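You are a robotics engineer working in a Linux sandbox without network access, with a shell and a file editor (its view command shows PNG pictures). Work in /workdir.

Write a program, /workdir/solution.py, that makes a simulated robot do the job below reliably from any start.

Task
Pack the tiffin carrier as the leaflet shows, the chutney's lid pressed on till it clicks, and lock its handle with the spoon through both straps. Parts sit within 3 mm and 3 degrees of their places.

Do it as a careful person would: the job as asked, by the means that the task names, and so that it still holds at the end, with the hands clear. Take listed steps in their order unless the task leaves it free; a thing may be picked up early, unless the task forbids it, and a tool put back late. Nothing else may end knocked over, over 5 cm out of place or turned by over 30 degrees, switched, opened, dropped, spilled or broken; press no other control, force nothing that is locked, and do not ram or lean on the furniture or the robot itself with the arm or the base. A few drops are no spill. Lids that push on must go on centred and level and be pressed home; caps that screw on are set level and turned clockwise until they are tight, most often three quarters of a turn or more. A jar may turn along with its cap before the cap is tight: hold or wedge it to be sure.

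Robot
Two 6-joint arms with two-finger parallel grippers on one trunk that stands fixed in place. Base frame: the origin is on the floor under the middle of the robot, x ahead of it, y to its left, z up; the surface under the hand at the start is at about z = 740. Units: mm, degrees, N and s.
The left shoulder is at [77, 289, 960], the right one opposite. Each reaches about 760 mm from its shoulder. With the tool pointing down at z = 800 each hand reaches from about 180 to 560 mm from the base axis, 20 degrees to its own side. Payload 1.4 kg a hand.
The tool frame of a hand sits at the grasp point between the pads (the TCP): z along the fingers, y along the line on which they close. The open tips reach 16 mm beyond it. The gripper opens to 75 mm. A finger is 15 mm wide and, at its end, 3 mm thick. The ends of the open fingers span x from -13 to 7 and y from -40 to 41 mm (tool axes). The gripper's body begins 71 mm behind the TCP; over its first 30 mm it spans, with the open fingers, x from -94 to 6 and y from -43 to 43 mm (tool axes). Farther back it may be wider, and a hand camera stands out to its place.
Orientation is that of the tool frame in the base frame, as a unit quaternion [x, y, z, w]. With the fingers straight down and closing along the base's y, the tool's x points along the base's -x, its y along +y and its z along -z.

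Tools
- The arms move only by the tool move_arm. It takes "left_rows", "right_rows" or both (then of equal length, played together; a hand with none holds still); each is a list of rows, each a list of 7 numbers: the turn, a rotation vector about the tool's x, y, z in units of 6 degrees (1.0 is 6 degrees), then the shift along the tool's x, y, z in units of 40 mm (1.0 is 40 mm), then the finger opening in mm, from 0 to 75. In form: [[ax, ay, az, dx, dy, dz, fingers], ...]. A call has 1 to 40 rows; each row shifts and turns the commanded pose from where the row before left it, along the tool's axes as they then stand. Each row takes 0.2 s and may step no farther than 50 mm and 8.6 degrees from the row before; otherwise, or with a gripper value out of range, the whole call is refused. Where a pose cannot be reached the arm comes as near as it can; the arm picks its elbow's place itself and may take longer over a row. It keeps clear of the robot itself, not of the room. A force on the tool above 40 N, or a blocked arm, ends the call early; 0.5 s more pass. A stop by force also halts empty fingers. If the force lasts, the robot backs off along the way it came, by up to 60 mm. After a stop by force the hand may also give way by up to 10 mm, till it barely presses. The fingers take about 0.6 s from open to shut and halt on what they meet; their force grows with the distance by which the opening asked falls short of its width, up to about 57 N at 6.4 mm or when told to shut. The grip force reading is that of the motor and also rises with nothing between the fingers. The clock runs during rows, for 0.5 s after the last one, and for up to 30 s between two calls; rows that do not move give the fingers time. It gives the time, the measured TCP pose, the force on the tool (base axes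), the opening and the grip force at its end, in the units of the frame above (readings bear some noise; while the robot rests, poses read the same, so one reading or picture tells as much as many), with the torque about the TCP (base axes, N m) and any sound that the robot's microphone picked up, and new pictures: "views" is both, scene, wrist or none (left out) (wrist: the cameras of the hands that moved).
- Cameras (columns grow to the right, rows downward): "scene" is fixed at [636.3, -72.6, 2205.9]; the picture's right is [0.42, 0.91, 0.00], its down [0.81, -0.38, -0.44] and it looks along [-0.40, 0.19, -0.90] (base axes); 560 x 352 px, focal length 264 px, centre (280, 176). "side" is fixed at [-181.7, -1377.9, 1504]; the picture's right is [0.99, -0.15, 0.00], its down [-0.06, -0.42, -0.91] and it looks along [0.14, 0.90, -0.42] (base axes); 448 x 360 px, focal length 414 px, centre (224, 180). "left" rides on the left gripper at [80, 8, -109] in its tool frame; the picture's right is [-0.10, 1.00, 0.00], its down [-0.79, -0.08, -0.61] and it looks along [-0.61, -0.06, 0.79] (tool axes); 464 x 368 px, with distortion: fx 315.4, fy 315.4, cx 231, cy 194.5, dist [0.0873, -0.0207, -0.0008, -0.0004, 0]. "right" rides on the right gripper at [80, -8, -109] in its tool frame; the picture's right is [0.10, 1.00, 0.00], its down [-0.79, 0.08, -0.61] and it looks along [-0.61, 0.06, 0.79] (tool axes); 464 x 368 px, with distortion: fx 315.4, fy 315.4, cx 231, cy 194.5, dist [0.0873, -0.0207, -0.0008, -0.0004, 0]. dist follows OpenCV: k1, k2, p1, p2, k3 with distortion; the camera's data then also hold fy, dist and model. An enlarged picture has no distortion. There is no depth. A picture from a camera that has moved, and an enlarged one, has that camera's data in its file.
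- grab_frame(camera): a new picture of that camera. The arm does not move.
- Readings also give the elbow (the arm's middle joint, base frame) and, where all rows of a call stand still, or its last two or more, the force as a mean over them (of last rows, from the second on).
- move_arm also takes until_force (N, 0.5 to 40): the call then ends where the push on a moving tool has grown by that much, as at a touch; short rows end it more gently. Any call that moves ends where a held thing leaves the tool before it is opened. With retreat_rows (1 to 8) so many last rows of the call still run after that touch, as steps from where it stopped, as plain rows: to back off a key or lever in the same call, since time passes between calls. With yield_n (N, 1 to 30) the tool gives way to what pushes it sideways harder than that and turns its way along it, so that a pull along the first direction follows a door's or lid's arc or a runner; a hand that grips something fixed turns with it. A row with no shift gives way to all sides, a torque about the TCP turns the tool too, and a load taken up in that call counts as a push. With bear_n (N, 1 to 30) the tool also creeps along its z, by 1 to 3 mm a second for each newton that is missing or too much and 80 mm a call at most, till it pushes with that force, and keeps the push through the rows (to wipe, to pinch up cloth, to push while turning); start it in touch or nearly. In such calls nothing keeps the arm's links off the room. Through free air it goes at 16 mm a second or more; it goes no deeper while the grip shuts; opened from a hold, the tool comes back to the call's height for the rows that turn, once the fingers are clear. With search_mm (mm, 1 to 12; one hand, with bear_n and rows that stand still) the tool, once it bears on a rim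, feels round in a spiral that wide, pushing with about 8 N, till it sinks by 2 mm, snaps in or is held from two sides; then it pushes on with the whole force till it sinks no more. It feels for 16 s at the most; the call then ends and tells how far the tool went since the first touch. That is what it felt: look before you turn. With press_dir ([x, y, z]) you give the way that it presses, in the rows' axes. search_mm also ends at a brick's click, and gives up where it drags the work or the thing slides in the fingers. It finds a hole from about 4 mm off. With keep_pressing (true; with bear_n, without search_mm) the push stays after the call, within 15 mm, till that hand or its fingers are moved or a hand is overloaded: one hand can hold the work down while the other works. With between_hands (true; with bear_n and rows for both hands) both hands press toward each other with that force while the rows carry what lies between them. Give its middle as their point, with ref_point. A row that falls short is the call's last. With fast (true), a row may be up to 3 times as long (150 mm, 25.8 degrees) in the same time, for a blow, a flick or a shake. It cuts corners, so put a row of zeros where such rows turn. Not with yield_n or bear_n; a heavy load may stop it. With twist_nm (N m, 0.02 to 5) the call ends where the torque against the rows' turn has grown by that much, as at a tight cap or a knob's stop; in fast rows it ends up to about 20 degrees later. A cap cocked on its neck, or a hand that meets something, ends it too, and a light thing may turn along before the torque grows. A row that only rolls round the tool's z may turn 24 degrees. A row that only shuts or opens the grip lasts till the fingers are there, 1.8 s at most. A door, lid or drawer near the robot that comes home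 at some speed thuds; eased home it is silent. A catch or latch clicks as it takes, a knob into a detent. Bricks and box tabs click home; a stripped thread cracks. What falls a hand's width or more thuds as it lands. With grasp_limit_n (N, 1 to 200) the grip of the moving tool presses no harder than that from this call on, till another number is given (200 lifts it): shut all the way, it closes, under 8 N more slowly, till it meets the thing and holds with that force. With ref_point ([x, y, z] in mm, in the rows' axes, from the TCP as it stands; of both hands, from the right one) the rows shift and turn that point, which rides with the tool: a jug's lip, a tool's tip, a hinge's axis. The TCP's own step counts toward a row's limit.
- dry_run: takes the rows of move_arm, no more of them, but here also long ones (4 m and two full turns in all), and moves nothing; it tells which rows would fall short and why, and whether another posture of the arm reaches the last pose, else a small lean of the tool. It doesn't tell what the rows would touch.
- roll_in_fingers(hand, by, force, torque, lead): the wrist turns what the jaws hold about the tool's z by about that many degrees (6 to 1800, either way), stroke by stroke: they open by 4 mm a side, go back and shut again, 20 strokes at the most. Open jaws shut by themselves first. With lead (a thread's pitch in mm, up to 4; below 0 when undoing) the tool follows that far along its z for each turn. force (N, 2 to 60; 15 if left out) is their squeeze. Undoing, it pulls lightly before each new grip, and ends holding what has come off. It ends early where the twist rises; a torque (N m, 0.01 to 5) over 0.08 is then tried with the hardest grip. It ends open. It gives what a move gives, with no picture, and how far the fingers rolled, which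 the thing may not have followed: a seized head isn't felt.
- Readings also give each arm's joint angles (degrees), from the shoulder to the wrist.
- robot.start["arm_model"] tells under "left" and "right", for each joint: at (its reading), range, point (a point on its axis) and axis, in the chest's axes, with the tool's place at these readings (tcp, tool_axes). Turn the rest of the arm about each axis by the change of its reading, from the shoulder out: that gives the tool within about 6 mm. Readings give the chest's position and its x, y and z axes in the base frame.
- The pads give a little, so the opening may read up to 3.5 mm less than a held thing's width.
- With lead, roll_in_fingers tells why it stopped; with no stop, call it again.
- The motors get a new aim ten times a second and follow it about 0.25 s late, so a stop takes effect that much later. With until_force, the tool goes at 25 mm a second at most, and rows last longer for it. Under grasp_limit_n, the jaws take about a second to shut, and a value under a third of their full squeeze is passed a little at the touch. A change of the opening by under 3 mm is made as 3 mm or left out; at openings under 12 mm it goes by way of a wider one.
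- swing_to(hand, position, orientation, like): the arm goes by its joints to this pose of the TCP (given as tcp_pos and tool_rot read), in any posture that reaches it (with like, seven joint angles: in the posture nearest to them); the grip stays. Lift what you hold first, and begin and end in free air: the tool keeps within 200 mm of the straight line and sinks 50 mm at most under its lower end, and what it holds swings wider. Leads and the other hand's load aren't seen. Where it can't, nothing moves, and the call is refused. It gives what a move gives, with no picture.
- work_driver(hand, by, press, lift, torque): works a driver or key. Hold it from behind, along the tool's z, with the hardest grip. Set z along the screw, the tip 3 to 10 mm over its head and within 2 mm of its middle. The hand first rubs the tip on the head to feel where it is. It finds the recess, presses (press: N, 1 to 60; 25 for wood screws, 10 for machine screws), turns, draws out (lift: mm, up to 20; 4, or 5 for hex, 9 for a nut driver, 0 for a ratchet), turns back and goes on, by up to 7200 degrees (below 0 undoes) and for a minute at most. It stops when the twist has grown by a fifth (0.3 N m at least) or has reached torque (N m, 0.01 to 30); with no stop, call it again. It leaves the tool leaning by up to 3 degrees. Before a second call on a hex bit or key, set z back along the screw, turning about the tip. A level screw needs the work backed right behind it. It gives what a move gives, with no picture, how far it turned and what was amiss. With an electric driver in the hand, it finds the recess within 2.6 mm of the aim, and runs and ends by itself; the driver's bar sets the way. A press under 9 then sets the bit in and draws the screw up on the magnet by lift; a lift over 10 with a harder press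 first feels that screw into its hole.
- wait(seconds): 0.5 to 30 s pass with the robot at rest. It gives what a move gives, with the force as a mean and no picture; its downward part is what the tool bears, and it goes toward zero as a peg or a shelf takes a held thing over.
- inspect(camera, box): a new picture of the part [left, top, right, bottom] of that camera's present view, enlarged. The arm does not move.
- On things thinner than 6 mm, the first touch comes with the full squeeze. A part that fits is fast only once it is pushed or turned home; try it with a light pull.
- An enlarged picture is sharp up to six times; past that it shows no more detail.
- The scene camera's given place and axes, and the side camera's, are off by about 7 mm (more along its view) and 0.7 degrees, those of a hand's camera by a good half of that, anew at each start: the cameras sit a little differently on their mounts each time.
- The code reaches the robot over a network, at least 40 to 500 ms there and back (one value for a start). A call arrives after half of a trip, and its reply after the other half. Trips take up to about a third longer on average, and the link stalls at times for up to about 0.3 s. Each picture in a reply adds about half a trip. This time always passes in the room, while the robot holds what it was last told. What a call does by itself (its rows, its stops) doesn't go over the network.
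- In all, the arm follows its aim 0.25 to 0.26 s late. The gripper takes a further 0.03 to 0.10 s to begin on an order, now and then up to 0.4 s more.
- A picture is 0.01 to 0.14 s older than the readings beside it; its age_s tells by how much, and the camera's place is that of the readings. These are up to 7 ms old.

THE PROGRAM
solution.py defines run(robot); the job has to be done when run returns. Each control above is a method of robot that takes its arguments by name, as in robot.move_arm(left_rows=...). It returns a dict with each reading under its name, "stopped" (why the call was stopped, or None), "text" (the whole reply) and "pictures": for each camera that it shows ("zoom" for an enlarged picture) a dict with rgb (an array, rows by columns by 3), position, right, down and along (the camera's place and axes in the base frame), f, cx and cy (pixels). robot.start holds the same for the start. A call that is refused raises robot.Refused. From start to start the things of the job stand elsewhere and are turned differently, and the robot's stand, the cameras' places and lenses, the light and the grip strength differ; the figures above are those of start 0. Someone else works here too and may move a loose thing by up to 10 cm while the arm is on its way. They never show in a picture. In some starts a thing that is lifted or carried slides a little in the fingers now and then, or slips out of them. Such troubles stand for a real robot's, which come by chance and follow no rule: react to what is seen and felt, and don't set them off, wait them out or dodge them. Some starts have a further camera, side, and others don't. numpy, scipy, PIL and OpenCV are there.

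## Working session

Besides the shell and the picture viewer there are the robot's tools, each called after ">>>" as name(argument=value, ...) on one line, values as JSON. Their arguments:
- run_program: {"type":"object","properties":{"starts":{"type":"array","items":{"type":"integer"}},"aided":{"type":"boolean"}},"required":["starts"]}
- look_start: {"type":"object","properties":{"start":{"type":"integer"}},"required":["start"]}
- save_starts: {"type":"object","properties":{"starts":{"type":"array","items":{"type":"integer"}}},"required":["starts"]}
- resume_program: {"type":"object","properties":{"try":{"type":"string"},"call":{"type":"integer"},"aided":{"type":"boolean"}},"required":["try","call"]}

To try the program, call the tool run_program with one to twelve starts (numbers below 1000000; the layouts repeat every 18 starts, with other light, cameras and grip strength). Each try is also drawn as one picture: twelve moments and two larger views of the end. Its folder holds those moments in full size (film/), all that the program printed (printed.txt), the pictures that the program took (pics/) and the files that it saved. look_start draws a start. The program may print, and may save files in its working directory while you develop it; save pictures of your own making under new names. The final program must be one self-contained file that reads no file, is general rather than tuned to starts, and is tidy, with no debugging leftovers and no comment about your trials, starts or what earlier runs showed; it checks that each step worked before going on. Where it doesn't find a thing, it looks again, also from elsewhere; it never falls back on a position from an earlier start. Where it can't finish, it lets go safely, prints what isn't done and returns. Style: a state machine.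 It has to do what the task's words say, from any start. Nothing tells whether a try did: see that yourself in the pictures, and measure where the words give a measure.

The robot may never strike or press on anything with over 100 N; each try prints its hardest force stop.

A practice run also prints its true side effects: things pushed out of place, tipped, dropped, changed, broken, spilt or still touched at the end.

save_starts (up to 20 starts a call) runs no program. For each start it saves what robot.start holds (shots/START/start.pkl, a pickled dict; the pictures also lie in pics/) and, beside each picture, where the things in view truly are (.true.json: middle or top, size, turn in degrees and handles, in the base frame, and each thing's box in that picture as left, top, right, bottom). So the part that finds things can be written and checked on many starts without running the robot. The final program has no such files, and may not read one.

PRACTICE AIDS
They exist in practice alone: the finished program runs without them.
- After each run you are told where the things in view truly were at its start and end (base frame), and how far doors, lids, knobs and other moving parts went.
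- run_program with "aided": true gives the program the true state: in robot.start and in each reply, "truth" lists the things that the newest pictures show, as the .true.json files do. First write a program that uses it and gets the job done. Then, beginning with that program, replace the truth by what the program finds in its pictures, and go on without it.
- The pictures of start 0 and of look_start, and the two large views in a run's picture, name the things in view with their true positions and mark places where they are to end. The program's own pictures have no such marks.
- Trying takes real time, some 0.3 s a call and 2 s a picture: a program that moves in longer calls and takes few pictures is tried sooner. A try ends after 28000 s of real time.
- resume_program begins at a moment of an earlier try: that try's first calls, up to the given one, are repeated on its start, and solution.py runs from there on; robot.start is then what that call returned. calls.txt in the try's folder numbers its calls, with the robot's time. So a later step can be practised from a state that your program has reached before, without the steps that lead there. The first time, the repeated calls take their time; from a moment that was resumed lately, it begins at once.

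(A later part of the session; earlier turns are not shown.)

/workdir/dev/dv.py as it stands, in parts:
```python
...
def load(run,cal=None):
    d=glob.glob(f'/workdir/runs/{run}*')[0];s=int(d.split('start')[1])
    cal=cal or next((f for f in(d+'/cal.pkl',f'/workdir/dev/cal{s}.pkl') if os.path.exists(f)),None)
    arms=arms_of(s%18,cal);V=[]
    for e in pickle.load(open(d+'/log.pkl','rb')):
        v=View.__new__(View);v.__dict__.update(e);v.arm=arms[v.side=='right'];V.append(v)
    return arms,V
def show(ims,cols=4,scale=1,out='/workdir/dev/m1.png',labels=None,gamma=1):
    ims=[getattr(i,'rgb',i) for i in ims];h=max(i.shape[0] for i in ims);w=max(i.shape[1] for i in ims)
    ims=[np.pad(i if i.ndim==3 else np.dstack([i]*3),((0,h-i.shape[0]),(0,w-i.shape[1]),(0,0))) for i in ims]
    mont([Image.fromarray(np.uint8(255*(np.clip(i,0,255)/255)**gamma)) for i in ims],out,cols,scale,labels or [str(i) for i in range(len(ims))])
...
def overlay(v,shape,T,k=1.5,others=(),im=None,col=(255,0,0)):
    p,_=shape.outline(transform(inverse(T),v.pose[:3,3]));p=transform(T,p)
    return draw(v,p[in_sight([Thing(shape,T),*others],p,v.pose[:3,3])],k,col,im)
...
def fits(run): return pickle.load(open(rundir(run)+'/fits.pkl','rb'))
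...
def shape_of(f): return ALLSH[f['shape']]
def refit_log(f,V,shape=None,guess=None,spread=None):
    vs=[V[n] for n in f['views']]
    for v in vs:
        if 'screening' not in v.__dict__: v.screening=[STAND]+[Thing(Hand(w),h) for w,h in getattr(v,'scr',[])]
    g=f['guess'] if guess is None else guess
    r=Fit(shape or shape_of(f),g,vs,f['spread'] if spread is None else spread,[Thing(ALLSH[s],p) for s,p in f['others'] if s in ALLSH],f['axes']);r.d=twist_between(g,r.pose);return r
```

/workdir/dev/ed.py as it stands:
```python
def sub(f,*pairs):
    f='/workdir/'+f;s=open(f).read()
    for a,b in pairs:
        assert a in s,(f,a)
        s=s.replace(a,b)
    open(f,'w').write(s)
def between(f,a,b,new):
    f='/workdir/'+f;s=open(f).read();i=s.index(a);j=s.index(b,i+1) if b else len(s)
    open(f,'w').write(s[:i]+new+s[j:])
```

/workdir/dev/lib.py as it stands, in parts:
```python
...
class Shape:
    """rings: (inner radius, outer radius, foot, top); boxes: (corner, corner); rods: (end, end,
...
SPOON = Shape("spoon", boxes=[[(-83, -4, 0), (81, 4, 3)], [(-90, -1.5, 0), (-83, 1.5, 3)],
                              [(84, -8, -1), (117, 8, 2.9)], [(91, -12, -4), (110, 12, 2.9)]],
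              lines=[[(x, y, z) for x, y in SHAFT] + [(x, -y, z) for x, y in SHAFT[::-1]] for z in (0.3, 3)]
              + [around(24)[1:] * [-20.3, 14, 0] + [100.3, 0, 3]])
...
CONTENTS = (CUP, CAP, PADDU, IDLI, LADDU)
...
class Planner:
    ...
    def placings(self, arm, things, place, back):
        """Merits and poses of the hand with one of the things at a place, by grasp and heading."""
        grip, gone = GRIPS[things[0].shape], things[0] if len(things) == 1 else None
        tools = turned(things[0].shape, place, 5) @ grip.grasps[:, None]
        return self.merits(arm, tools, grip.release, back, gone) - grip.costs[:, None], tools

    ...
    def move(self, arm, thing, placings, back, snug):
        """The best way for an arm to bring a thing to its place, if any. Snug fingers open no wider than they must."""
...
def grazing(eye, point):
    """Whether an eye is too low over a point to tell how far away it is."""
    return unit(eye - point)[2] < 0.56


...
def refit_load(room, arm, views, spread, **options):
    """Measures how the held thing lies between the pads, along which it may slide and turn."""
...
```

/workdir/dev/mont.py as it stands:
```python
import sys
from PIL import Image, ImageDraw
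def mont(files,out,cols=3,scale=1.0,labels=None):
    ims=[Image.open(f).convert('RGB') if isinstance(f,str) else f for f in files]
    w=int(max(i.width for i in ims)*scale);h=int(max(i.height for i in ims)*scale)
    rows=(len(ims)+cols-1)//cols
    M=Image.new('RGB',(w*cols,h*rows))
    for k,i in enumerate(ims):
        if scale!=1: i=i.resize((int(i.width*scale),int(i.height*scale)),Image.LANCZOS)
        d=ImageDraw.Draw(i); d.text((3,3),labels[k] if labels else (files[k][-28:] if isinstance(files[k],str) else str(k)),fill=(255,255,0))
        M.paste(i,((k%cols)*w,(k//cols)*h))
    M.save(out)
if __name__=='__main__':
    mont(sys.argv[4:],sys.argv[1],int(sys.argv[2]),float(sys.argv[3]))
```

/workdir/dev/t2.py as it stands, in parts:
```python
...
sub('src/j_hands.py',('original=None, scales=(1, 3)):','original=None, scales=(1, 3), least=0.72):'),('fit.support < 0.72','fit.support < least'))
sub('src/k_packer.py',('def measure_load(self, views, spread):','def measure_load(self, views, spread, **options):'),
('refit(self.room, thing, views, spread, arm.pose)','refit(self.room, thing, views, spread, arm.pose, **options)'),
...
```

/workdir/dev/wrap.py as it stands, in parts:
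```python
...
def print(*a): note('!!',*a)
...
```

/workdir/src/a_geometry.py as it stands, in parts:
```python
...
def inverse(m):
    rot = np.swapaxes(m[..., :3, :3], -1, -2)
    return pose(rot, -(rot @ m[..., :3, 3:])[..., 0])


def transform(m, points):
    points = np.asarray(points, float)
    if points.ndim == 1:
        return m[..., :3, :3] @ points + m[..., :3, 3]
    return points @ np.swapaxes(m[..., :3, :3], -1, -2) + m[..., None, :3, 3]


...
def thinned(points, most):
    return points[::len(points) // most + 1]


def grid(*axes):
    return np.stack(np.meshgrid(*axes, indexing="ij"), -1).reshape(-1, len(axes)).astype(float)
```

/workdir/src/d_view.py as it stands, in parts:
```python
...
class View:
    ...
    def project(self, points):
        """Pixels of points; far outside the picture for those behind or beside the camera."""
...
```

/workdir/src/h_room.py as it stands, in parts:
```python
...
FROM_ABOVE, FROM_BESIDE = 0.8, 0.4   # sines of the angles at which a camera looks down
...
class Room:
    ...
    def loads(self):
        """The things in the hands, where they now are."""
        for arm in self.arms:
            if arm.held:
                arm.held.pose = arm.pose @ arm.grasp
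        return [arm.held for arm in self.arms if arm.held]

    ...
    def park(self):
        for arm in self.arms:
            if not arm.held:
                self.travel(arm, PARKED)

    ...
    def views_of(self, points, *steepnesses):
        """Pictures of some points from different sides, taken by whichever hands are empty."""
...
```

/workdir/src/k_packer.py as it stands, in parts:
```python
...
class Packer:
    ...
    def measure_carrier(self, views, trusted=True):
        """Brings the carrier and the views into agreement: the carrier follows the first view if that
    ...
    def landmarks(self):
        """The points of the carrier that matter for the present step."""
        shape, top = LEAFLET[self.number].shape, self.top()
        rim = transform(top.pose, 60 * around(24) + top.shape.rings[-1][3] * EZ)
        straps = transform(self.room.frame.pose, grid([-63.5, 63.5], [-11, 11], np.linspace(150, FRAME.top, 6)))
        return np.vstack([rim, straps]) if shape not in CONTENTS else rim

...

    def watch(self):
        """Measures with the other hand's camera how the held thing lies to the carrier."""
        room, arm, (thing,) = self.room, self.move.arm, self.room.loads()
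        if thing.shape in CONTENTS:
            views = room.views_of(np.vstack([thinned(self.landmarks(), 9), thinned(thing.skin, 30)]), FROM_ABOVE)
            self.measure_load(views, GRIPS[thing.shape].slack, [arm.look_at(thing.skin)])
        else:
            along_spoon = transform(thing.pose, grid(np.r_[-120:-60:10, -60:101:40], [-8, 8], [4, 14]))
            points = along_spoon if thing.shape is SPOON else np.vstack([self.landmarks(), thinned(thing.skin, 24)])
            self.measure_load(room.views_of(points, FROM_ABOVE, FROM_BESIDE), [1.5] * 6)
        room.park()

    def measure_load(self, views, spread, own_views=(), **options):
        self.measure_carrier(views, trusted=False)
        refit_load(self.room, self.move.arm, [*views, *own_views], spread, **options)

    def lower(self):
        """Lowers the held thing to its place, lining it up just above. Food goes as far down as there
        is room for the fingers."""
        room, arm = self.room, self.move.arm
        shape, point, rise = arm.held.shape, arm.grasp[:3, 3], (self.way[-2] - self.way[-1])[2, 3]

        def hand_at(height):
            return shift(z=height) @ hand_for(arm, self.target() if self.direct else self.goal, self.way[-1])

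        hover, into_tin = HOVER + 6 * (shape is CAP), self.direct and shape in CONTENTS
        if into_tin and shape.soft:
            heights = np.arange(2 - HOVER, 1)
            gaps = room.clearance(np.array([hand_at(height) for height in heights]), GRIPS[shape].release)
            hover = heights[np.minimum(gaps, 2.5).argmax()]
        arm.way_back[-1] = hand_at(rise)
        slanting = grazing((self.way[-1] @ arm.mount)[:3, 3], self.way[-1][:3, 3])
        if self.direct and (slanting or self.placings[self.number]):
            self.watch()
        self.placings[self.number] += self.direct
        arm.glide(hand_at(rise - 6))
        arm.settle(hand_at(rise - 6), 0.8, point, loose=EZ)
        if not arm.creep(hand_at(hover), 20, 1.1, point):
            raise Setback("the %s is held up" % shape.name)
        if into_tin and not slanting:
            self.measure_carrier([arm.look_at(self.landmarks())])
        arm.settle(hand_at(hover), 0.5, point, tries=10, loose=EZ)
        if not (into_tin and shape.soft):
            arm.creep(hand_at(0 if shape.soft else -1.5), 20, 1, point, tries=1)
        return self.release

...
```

View /workdir/dev/m1.png

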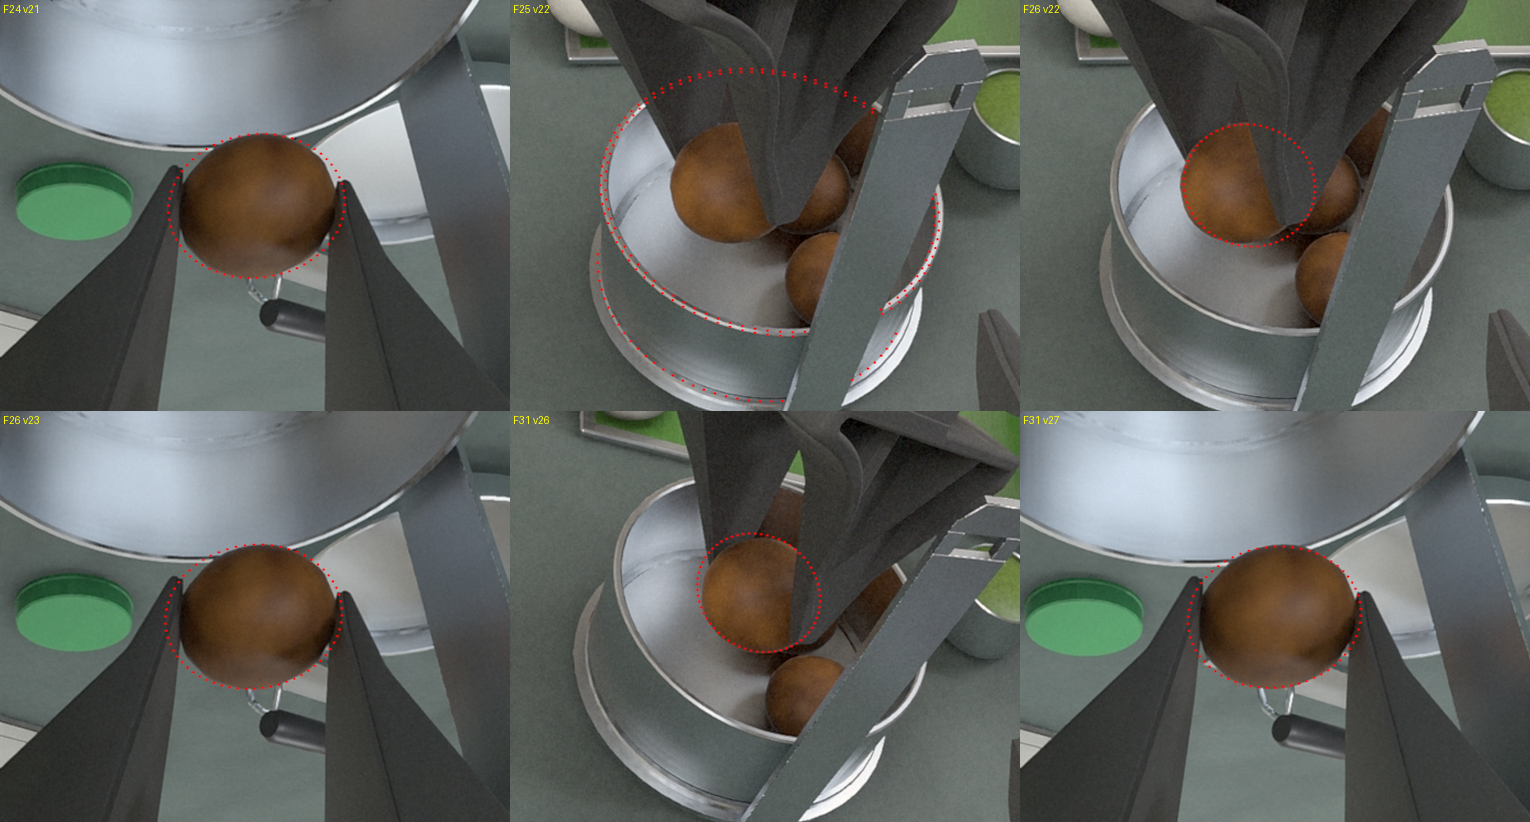

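```bash
cd /workdir/dev && export OMP_NUM_THREADS=1 OPENBLAS_NUM_THREADS=1; cat > t34.py <<'EOF'
from dv import *
arms,V=load('040');F=fits('040');ims=[]
for k in map(int,sys.argv[1:]):
    f=F[k];vs=[V[n] for n in f['views']];w=vs[-1].width
    sh=shape_of(f);sq=Shape(sh.name,balls=[[m,(r[0],w/2+.4,r[2])] for m,r in sh.balls],soft=True)
    r=refit_log(f,V,sq);print(k,w,r.d,r.support,r.seen)
    for v in vs:
        g=dict(f,views=[v.n]);r1=refit_log(g,V,sq,spread=np.array([1.5,1.5,1.5,0,0,0]));print('  ',v.n,r1.d,r1.support,r1.seen,transform(inverse(f['axes']),transform(r1.pose,sh.middle))-transform(inverse(f['axes']),transform(f['guess'],sh.middle)))
        im=overlay(v,sq,r.pose,2,v.screening);im=overlay(v,sq,r1.pose,2,v.screening,im,(0,255,255))
        c=(v.project(transform(r.pose,sh.middle))*2).astype(int);ims.append(im[max(0,c[1]-220):c[1]+220,max(0,c[0]-220):c[0]+220])
show(ims,4,gamma=.7)
EOF
grep -E "^[0-9]+ F[0-9]+ (paddu|idli) \[[0-9]+, [0-9]+\]" ../runs/040_start2/trace.txt | cut -c1-120 | head -40; python3 t34.py 26 31 36
```

```text
240 F8 paddu [6, 7] [392.1 -17.3 748.1] d [0 0 0.4 0 0 -0.] sup 0.95 seen 1.47 [0.1 0.1 0.2 0 0 0.]
267 F15 paddu [13, 14] [400.6 -62.2 815.] d [0.7 1.1 0.9 0 0 -0.] sup 0.96 seen 1.53 [0.1 0 0.1 0 0 0.]
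284 F18 paddu [15, 16] [398 -62.6 749.3] d [-0.4 -0.1 0.5 0 0 -0.] sup 0.97 seen 1.73 [0.1 0.1 0.3 0 0 0.]
284 F19 paddu [15, 16] [391.6 -17.3 749.6] d [0.4 -0.2 0.4 0 0 0.] sup 0.98 seen 1.27 [0.1 0.1 0.2 0 0 0.]
307 F26 paddu [22, 23] [437.9 -9.8 812.] d [-0.1 -0.1 0.1 0 0 0.] sup 0.68 seen 1.25 [0.1 0 0.1 0 0 0.]
307 F27 paddu [22, 23] [436.6 -11.1 812.9] d [-1.4 -1.4 1.1 0 0 0.] sup 0.68 seen 1.22 [0.1 0 0.2 0 0 0.]
319 F31 paddu [26, 27] [439.1 -6.6 809.5] d [1.7 1.6 -1.2 0 0 0.] sup 0.71 seen 1.39 [0.1 0 0.1 0 0 0.]
319 F32 paddu [26, 27] [439.1 -6.6 809.5] d [1.7 1.6 -1.3 0 0 0.] sup 0.72 seen 1.39 [0.1 0 0.1 0 0 0.]
331 F36 paddu [30, 31] [437.6 -9 810.9] d [0.8 0.9 -0.7 0 0 -0.] sup 0.88 seen 1.31 [0.1 0 0.1 0 0 0.]
345 F39 paddu [32, 33] [437.6 -9.8 747.5] d [0.5 0.5 -0.2 0 0 -0.] sup 0.99 seen 1.59 [0.1 0.1 0.2 0 0 0.]
345 F40 paddu [32, 33] [398.7 -62.6 747.6] d [-0.1 0 -0.6 0 0 -0.] sup 0.99 seen 1.72 [0.1 0.1 0.2 0 0 0.]
345 F41 paddu [32, 33] [392.5 -17 747.4] d [0.1 0.2 -1.1 0 0 -0.] sup 0.99 seen 2.00 [0.1 0.1 0.2 0 0 0.]
371 F48 paddu [39, 40] [441.8 -55.3 810.6] d [-0.3 0.2 0.2 0 0 0.] sup 0.84 seen 1.30 [0.3 0 0.5 0 0 0.]
371 F49 paddu [39, 40] [441.6 -55.2 810.7] d [-0.4 0.3 0.4 0 0 0.] sup 0.85 seen 1.28 [0.3 0 0.5 0 0 0.]
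389 F52 paddu [41, 42] [443.7 -55.8 747.8] d [0 -0.1 -0.2 0 0 -0.] sup 1.00 seen 1.77 [0.1 0.1 0.2 0 0 0.]
389 F53 paddu [41, 42] [437.5 -10.1 748.] d [0 0 0.3 0 0 -0.] sup 1.00 seen 2.00 [0.1 0.1 0.2 0 0 0.]
389 F54 paddu [41, 42] [398.6 -62.8 748.4] d [0 0.2 0.7 0 0 0.] sup 1.00 seen 1.84 [0.1 0.1 0.2 0 0 0.]
389 F55 paddu [41, 42] [392.2 -17.4 748.7] d [-0.3 0 1.1 0 0 -0.] sup 1.00 seen 1.72 [0.1 0.1 0.2 0 0 0.]
474 F74 idli [56, 57] [398.3 -13.1 789.9] d [0 0.2 0.1 0 0 -0.] sup 0.88 seen 1.50 [0.1 0.1 0.2 0 0 0.]
511 F83 idli [64, 65] [404.6 -62.9 790.5] d [-0.8 0.9 0.2 0 0 -0.] sup 0.91 seen 1.81 [0.1 0.1 0.2 0 0 0.]
511 F84 idli [64, 65] [398.6 -14.8 790.8] d [0.7 -1.7 0.4 0 0 -0.] sup 0.97 seen 1.53 [0.1 0.1 0.2 0 0 0.]
535 F91 idli [71, 72] [449.4 -30.1 853.6] d [1.7 0.3 0.2 0 0 -0.] sup 0.93 seen 1.25 [0.1 0 0.1 0 0 0.]
550 F94 idli [73, 74] [447 -30.7 788.8] d [0.2 1.5 -1.2 0 0 -0.] sup 0.94 seen 1.95 [0.1 0.1 0.2 0 0 0.]
550 F95 idli [73, 74] [405.5 -62.9 788.9] d [-0.1 0 -1.3 0 0 -0.] sup 0.98 seen 1.66 [0.1 0.1 0.2 0 0 0.]
550 F96 idli [73, 74] [399.3 -14.4 789.4] d [-0.3 0.4 -1 0 0 -0.] sup 0.95 seen 1.62 [0.1 0.1 0.2 0 0 0.]
26 34.6 [-0.09 -0.1   0.12  0.    0.    0.  ] 0.675 1.25
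   22 [ 1.98  0.9   2.09 -0.   -0.    0.  ] 1.0 0.609375 [-2.82 -0.17 -1.05]
   23 [-0.51  0.51  0.22 -0.   -0.   -0.  ] 1.0 0.65625 [ 0.04  0.75 -0.12]
31 34.6 [ 1.67  1.61 -1.25  0.    0.    0.  ] 0.7078651685393258 1.390625
   26 [ 1.39  4.22  0.57 -0.    0.    0.  ] 0.9782608695652174 0.71875 [-3.43  2.5   1.44]
   27 [-0.47 -0.13  0.33 -0.   -0.   -0.  ] 0.9761904761904762 0.65625 [ 0.29  0.24 -0.46]
36 34.6 [ 0.82  0.95 -0.65 -0.   -0.   -0.  ] 0.8809523809523809 1.3125
   30 [ 1.46  2.61  1.64 -0.   -0.    0.  ] 0.9761904761904762 0.65625 [-3.21  1.15 -0.13]
   31 [-0.36 -0.08  0.24 -0.   -0.   -0.  ] 0.9761904761904762 0.65625 [ 0.2   0.23 -0.32]
```

```bash
cd /workdir && cat > /tmp/p1.py <<'EOF'
import sys; sys.path.insert(0,'/workdir/dev')
from ed import *
between('src/k_packer.py','    def watch(self):','    def lower(self):','''    def watch(self):
        """Measures with the other hand's camera how the held thing lies to the carrier."""
        room, (thing,) = self.room, self.room.loads()
        points = np.vstack([self.landmarks(), thinned(thing.skin, 24)])
        if thing.shape is SPOON:
            points = transform(thing.pose, grid(np.r_[-120:-60:10, -60:101:40], [-8, 8], [4, 14]))
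        views = room.views_of(points, FROM_ABOVE, FROM_ABOVE if thing.shape in CONTENTS else FROM_BESIDE)
        self.measure_load(views, np.repeat([1.5, 0 if thing.shape.soft else 1.5], 3))
        room.park()

    def measure_load(self, views, spread, **options):
        self.measure_carrier(views, trusted=False)
        refit_load(self.room, self.move.arm, views, spread, **options)

''')
sub('src/k_packer.py',('''        slanting = grazing((self.way[-1] @ arm.mount)[:3, 3], self.way[-1][:3, 3])
        if self.direct and (slanting or self.placings[self.number]):
''','''        watched = self.placings[self.number] or grazing((self.way[-1] @ arm.mount)[:3, 3], self.way[-1][:3, 3])
        if self.direct and watched:
'''),('if into_tin and not slanting:','if into_tin and not watched:'))
EOF
cat dev/ed.py; python3 /tmp/p1.py; grep -n "def watch" -A16 src/k_packer.py; cat src/h_room.py
```

```text
def sub(f,*pairs):
    f='/workdir/'+f;s=open(f).read()
    for a,b in pairs:
        assert a in s,(f,a)
        s=s.replace(a,b)
    open(f,'w').write(s)
def between(f,a,b,new):
    f='/workdir/'+f;s=open(f).read();i=s.index(a);j=s.index(b,i+1) if b else len(s)
    open(f,'w').write(s[:i]+new+s[j:])
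253:    def watch(self):
254-        """Measures with the other hand's camera how the held thing lies to the carrier."""
255-        room, (thing,) = self.room, self.room.loads()
256-        points = np.vstack([self.landmarks(), thinned(thing.skin, 24)])
257-        if thing.shape is SPOON:
258-            points = transform(thing.pose, grid(np.r_[-120:-60:10, -60:101:40], [-8, 8], [4, 14]))
259-        views = room.views_of(points, FROM_ABOVE, FROM_ABOVE if thing.shape in CONTENTS else FROM_BESIDE)
260-        self.measure_load(views, np.repeat([1.5, 0 if thing.shape.soft else 1.5], 3))
261-        room.park()
262-
263-    def measure_load(self, views, spread, **options):
264-        self.measure_carrier(views, trusted=False)
265-        refit_load(self.room, self.move.arm, views, spread, **options)
266-
267-    def lower(self):
268-        """Lowers the held thing to its place, lining it up just above. Food goes as far down as there
269-        is room for the fingers."""
# ----------------------------------------------------------------------------------------------
# The room: clearances, routes and viewpoints
# ----------------------------------------------------------------------------------------------

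LIFT = 55 * EZ
FROM_ABOVE, FROM_BESIDE = 0.8, 0.4   # sines of the angles at which a camera looks down
PARKED = np.array([-25.0, -10, 90, 60, 90, 0])
UNSURVEYED = Shape("unsurveyed space", boxes=[[(150, -900, 900), (900, 900, 915)], [(650, -900, 900), (660, 900, 1030)],
                                              [(300, 660, 900), (900, 900, 990)]])
NEIGHBOURS = Shape("things beside the job", boxes=[[(330, 5, 0), (1200, 900, 100)], [(330, 80, 0), (1200, 900, 250)]])
ROOM_FOR_HAND = Shape("hand", boxes=[[(-105, -70, -170), (120, 70, -45)], [(-70, -60, -45), (20, 60, 25)]])


class Room:
    """What is known to stand on the table, and how the arms get past it."""

    def __init__(self, arms):
        self.arms, self.things, self.frame, self.bare = arms, [], None, None
        self.fixtures = [STAND, Thing(UNSURVEYED, np.eye(4))]
        self.floor, self.left_edge = UNSURVEYED.boxes[0][1, 2], 0.0
        self.rng = np.random.default_rng(0)

    def other(self, arm):
        return self.arms[arm is self.arms[0]]

    def add(self, things):
        """Notes things of the job. Others are taken to stand beyond the leftmost of them."""
        self.things += things
        self.left_edge = max(self.left_edge, *(thing.skin[:, 1].max() for thing in things))
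        self.fixtures[2:] = [Thing(NEIGHBOURS, shift(0, self.left_edge, TABLE_Z))]

    @contextmanager
    def keeping_above(self, height):
        """Within this, the hands reckon with unknown things of some height."""
        self.floor += height
        try:
            yield
        finally:
            self.floor -= height

    def on_carrier(self, at):
        return length((at - self.frame.pose)[:2, 3]) < 55

    def way_off(self, shape, at):
        """The straight move that frees a thing from where it sits."""
        if not self.on_carrier(at):
            return LIFT
        if shape is SPOON:
            return (180 - (at - self.frame.pose)[:3, 3] @ at[:3, 0]) * at[:3, 0]
        if shape in (TIN, LID, HANDLE):
            return (self.frame.pose[2, 3] + FRAME.top + 12 - at[2, 3]) * EZ
        return 35 * EZ if shape is CAP else LIFT

    def loads(self):
        """The things in the hands, where they now are."""
        for arm in self.arms:
            if arm.held:
                arm.held.pose = arm.pose @ arm.grasp
        return [arm.held for arm in self.arms if arm.held]

    def body_of(self, arm, hand=ROOM_FOR_HAND):
        """An arm as things that are in the other one's way."""
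        joints = arm.chain.frames(arm.q)[1]
        links = Shape("arm", rods=[[a, b, 55] for a, b in itertools.pairwise(joints[:4])],
                      balls=[[p, (70, 70, 70)] for p in joints[2:5]])
        held = [Thing(arm.held.shape, arm.pose @ arm.grasp)] if arm.held else []
        return [Thing(links, np.eye(4)), Thing(hand, arm.pose), *held]

    def screening(self, arm):
        """The parts of the robot that may be in the way of an arm's camera."""
        return [STAND, *self.body_of(self.other(arm), Hand(self.other(arm).width))[:2]]

    def clearance(self, tools, opening, without=None, held=None, most=12):
        """How far the hand at these poses, with a thing held in its frame, stays from the things."""
        things = [thing for thing in self.things if thing is not without]
        skin = np.vstack([np.zeros((0, 3))] + [thing.skin for thing in things])
        gaps = gap_to(things, transform(tools, finger_corners(opening)[:, :3].reshape(-1, 3)), most).min(1)
        for first in range(0, len(tools), 100):
            local = transform(inverse(tools[first:first + 100]), skin)
            i, j = np.nonzero(np.all(np.abs(local - [8, 0, -92]) < np.add([102, 64, 108], most), axis=-1))
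            np.minimum.at(gaps, first + i, Hand(opening).distance(local[i, j]))
            if held and things:
                gaps[first:first + 100] = np.minimum(gaps[first:first + 100], gap_to([held], local, most).min(1))
        return gaps

    def elbow_room(self, arm, q, opening, held=None, most=40):
        """How far the arm in these postures stays from the fixtures, the other arm and its own shoulder,
        and how far its forearm stays from the things."""
        tools, joints, _ = arm.chain.frames(arm.link_angles(q))
        load = [transform(held.pose, held.shape.skin[::3])] if held else []
        points = transform(tools, np.vstack([hand_points(opening), *load]))
        motor = 1.6 * joints[:, 4:5] - 0.6 * transform(tools, [WRIST])
        forearm = np.concatenate([np.linspace(joints[:, 2], joints[:, 3], 7, axis=1), motor], 1)
        own = np.concatenate([joints[:, :1] - 20 * EZ, np.linspace(joints[:, 1], joints[:, 2], 7, axis=1)], 1)
        around_it = self.fixtures + self.body_of(self.other(arm))
        return np.min([gap_to(around_it, points, most).min(1),
                       gap_to(around_it + self.things, forearm, most + 42).min(1) - 42,
                       length(points[:, :, None] - own[:, None]).min((1, 2)) - 45], axis=0)

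    def leeway(self, arm, q, most=40):
        """How far the arm in these postures, as it now is, stays from everything."""
        opening, tools = max(arm.width, arm.opening), arm.pose_at(q)
        held = arm.held and Thing(arm.held.shape, arm.grasp)
        points = np.vstack([hand_points(opening), *([transform(held.pose, held.shape.skin)] if held else [])])
        return np.min([self.elbow_room(arm, q, opening, held, most), self.clearance(tools, opening, None, held, most),
                       transform(tools, points)[..., 2].min(1) - self.floor], axis=0)

    def postures(self, arm, count):
        """Random postures with the hand over the table."""
        q = self.rng.uniform([-45, -50, 45, -75, 25, -105], [95, 70, 160, 80, 155, 105], (count, 6))
        tools = arm.chain.forward(q)
        x, y, z = tools[:, :3, 3].T
        return q[(x > 190) & (np.abs(y) < 620) & (z > 955) & (z < 1200) & (tools[:, 2, 2] < 0.3)]

    def risks(self, arm, q):
        """Weights of postures, so that things are carried low and well inside the table's edges."""
        spots = arm.chain.forward(q)[:, :3, 3]
        return 1 + bool(arm.held) * (edge_risk(spots) + np.maximum(0, spots[:, 2] - 800) / 100)

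    def route(self, arm, goal):
        """The shortest way to a posture, of some random ones, that keeps well clear of everything."""
        ends = np.array([arm.q, goal])
        raised = [[q] + [r for r in arm.joints_for(pose(at=np.outer([50, 110], EZ)) @ arm.pose_at(q))
                         if arm.chain.margin(r) > 0] + [q - [0, 12, 0, 0, 0, 0]] for q in ends]
        routes = [[a, b] for a in raised[0] for b in raised[1]]
        for a, b in routes * 14:
            via = (a + b) / 2 + self.rng.normal(size=6) * self.rng.uniform(0, 1) * [25, 20, 20, 15, 10, 20]
            via[1] -= self.rng.uniform(0, 25)
            if arm.chain.margin(via) > 0:
                routes.append([a, via, b])
        paths = [joint_path([ends[0], *vias, goal], 2.5) for vias in routes]
        lengths = [length(np.diff(path, axis=0) * [1, 1, 0.7, 0.4, 0.4, 0.2]) @ self.risks(arm, path[1:]) for path in paths]
        at_ends = self.leeway(arm, ends) - 1.5
        for wanted, most_tilt in ((30, 14), (16, 25)):
            for i in np.argsort(lengths):
                tools = arm.pose_at(paths[i])
                if arm.held and arm.held.shape is CUP and tilt_of(tools @ arm.grasp).max() > most_tilt:
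                    continue
                gone = np.abs(paths[i][:, None] - ends).max(-1)
                needed = np.minimum(wanted, (at_ends + 0.5 * gone).min(1))
                if all(np.all(self.leeway(arm, paths[i][k::4]) >= needed[k::4]) for k in range(4)):
                    return [q for q in routes[i] if np.abs(q - ends).max(1).min() > 0] + [goal]
        raise Setback("no free way for the %s arm" % arm.side)

    def travel(self, arm, goal):
        if np.abs(goal - arm.q).max() > 1:
            arm.swing(*self.route(arm, goal), step=3 if arm.held else 5)

    def park(self):
        for arm in self.arms:
            if not arm.held:
                self.travel(arm, PARKED)

    def viewpoint(self, arm, points, eyes, steepness):
        """A posture, and its worth, from which the camera sees points well and not as from other eyes."""
        middle, count = points.mean(0), 4000
        nearest = np.clip(3.4 * length(points - middle).max(), 200, 360)
        ways = unit(self.rng.normal(size=(count, 3)) + 1.6 * steepness * EZ)
        ranges = nearest + self.rng.exponential(70, count)
        sideways = unit(np.cross(ways, self.rng.normal(size=(count, 3))))
        rots = np.stack([sideways, np.cross(sideways, ways), -ways], -1) @ turn(EX, -15)
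        cameras = pose(rots, middle + ranges[:, None] * ways)
        q = arm.joints_for(cameras @ inverse(arm.mount), rounds=3)
        worth = -ranges / 400 - 3 * (ways[:, 2] - steepness) ** 2 - np.abs(q - arm.q).max(1) / 400
        for eye in eyes:
            worth -= 1.5 * np.clip(ways @ unit(eye - middle), 0, 1) ** 4
        index = np.flatnonzero(arm.chain.margin(q) > 3)
        index = index[np.argsort(-worth[index])[:400]]
        index = index[self.leeway(arm, q[index]) > 25][:40] if len(index) else index
        if not len(index):
            return None, -np.inf
        hiding, some = self.things + self.loads() + self.screening(arm), thinned(points, 40)
        seen = [in_sight(hiding, some, camera[:3, 3]) & in_picture(camera, some) for camera in cameras[index]]
        worth = worth[index] + 3 * np.mean(seen, axis=1)
        return q[index[worth.argmax()]], worth.max()

    def sighting(self, arm, tool, points):
        """A posture with the hand close to a pose, and turned like it, whose camera sees some points."""
        steps = np.arange(-140, 141, 28)
        offsets = grid(steps, steps, [0, 35, 70, 120])
        tools, points = pose(at=offsets) @ tool, thinned(points, 40)
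        local, eye = transform(inverse(tools), points), arm.mount[:3, 3]
        x, y, z = np.moveaxis(transform(inverse(arm.mount), local), -1, 0)
        seen = (np.abs(x) < 0.68 * z) & (y > -0.56 * z) & (y < 0.3 * z)
        for reach in range(80, 150, 4):
            seen[seen] = Hand(arm.width).distance(eye + reach * unit(local[seen] - eye)) > 2
        if arm.held:
            seen[seen] = in_sight([Thing(arm.held.shape, arm.grasp)], local[seen], eye)
        worth = np.minimum(seen.mean(1), 0.85) - length(offsets) / 450
        q = arm.joints_for(tools)
        index = np.flatnonzero(arm.chain.margin(q) > 1)
        index = index[np.argsort(-worth[index])[:120]]
        index = index[self.leeway(arm, q[index]) > 14]
        if not len(index):
            raise Setback("the %s hand cannot get a view there" % arm.side)
        return q[index[0]]

    def look(self, arm, points):
        view = arm.look_at(points)
        view.screening = self.screening(arm)
        return view

    def views_of(self, points, *steepnesses):
        """Pictures of some points from different sides, taken by whichever hands are empty."""
        views = []
        for _ in range(len(steepnesses) + 3):
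            eyes, steepness = [view.pose[:3, 3] for view in views], steepnesses[len(views)]
            options = [(*self.viewpoint(arm, points, eyes, steepness), arm) for arm in self.arms if not arm.held]
            q, _, arm = max(options, key=lambda option: option[1])
            if q is not None:
                with suppress(Setback):
                    self.travel(arm, q)
                    views.append(self.look(arm, points))
            if len(views) == len(steepnesses):
                return views
        raise Setback("no hand can get a view")

    def tour(self, with_leaflet):
        """Pictures of the whole table."""
        views = []
        for arm in self.arms:
            self.park()
            for q in [] if arm.held else self.survey_postures(arm, with_leaflet):
                with suppress(Setback):
                    self.travel(arm, q)
                    views.append(arm.look())
        self.park()
        return views

    def survey_postures(self, arm, with_leaflet):
        """Postures from which the camera sees the arm's side of the table a few times over, and
        others, as unlike as can be, from which it sees the print of the leaflet behind the things."""
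        q = self.postures(arm, 16000)
        q = q[self.leeway(arm, q) > 35]
        cameras = arm.pose_at(q) @ arm.mount
        table = grid(np.arange(170, 790, 40), arm.sign * np.arange(-80, 680, 40), [TABLE_Z])
        ways = table - cameras[:, None, :3, 3]
        worth = in_picture(cameras, table) * unit(ways)[..., 2] ** 2 / np.maximum(length(ways), 330) ** 2
        worth /= worth.max(0) + 1e-12
        chosen, seen = [], np.zeros(len(table))
        for _ in range(13):
            chosen.append(np.argmax(np.sqrt(worth) @ (seen + 0.15) ** -2))
            seen += worth[chosen[-1]]
        backdrop = grid([800], np.arange(-150, 351, 50), [820, 880, 940])
        facing = np.flatnonzero(in_picture(cameras, backdrop).mean(1) > 0.6)
        for _ in range(12 * with_leaflet):
            unlike = length(((q[facing, None] - q[chosen[12:]]) / q[facing].std(0))).min(1)
            chosen.append(facing[unlike.argmax()])
        tour = [arm.q]
        while chosen:
            tour.append(q[chosen.pop(np.abs(q[chosen] - tour[-1]).max(1).argmin())])
        return tour[1:]


def edge_risk(spots):
    """Grows toward the table's near edges, over which a thing could roll."""
    return np.maximum(0, np.maximum(290 - spots[:, 0], -230 - spots[:, 1])) / 25


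def in_picture(cameras, points):
    """Whether hand cameras at these poses show the points beyond their open fingers."""
    x, y, z = np.moveaxis(transform(inverse(cameras), points), -1, 0)
    return (y > -0.56 * z) & (np.abs(x) < 0.67 * z) & ((y < -0.15 * z) | (np.abs(x) < 0.22 * z) & (y < 0.3 * z))
```

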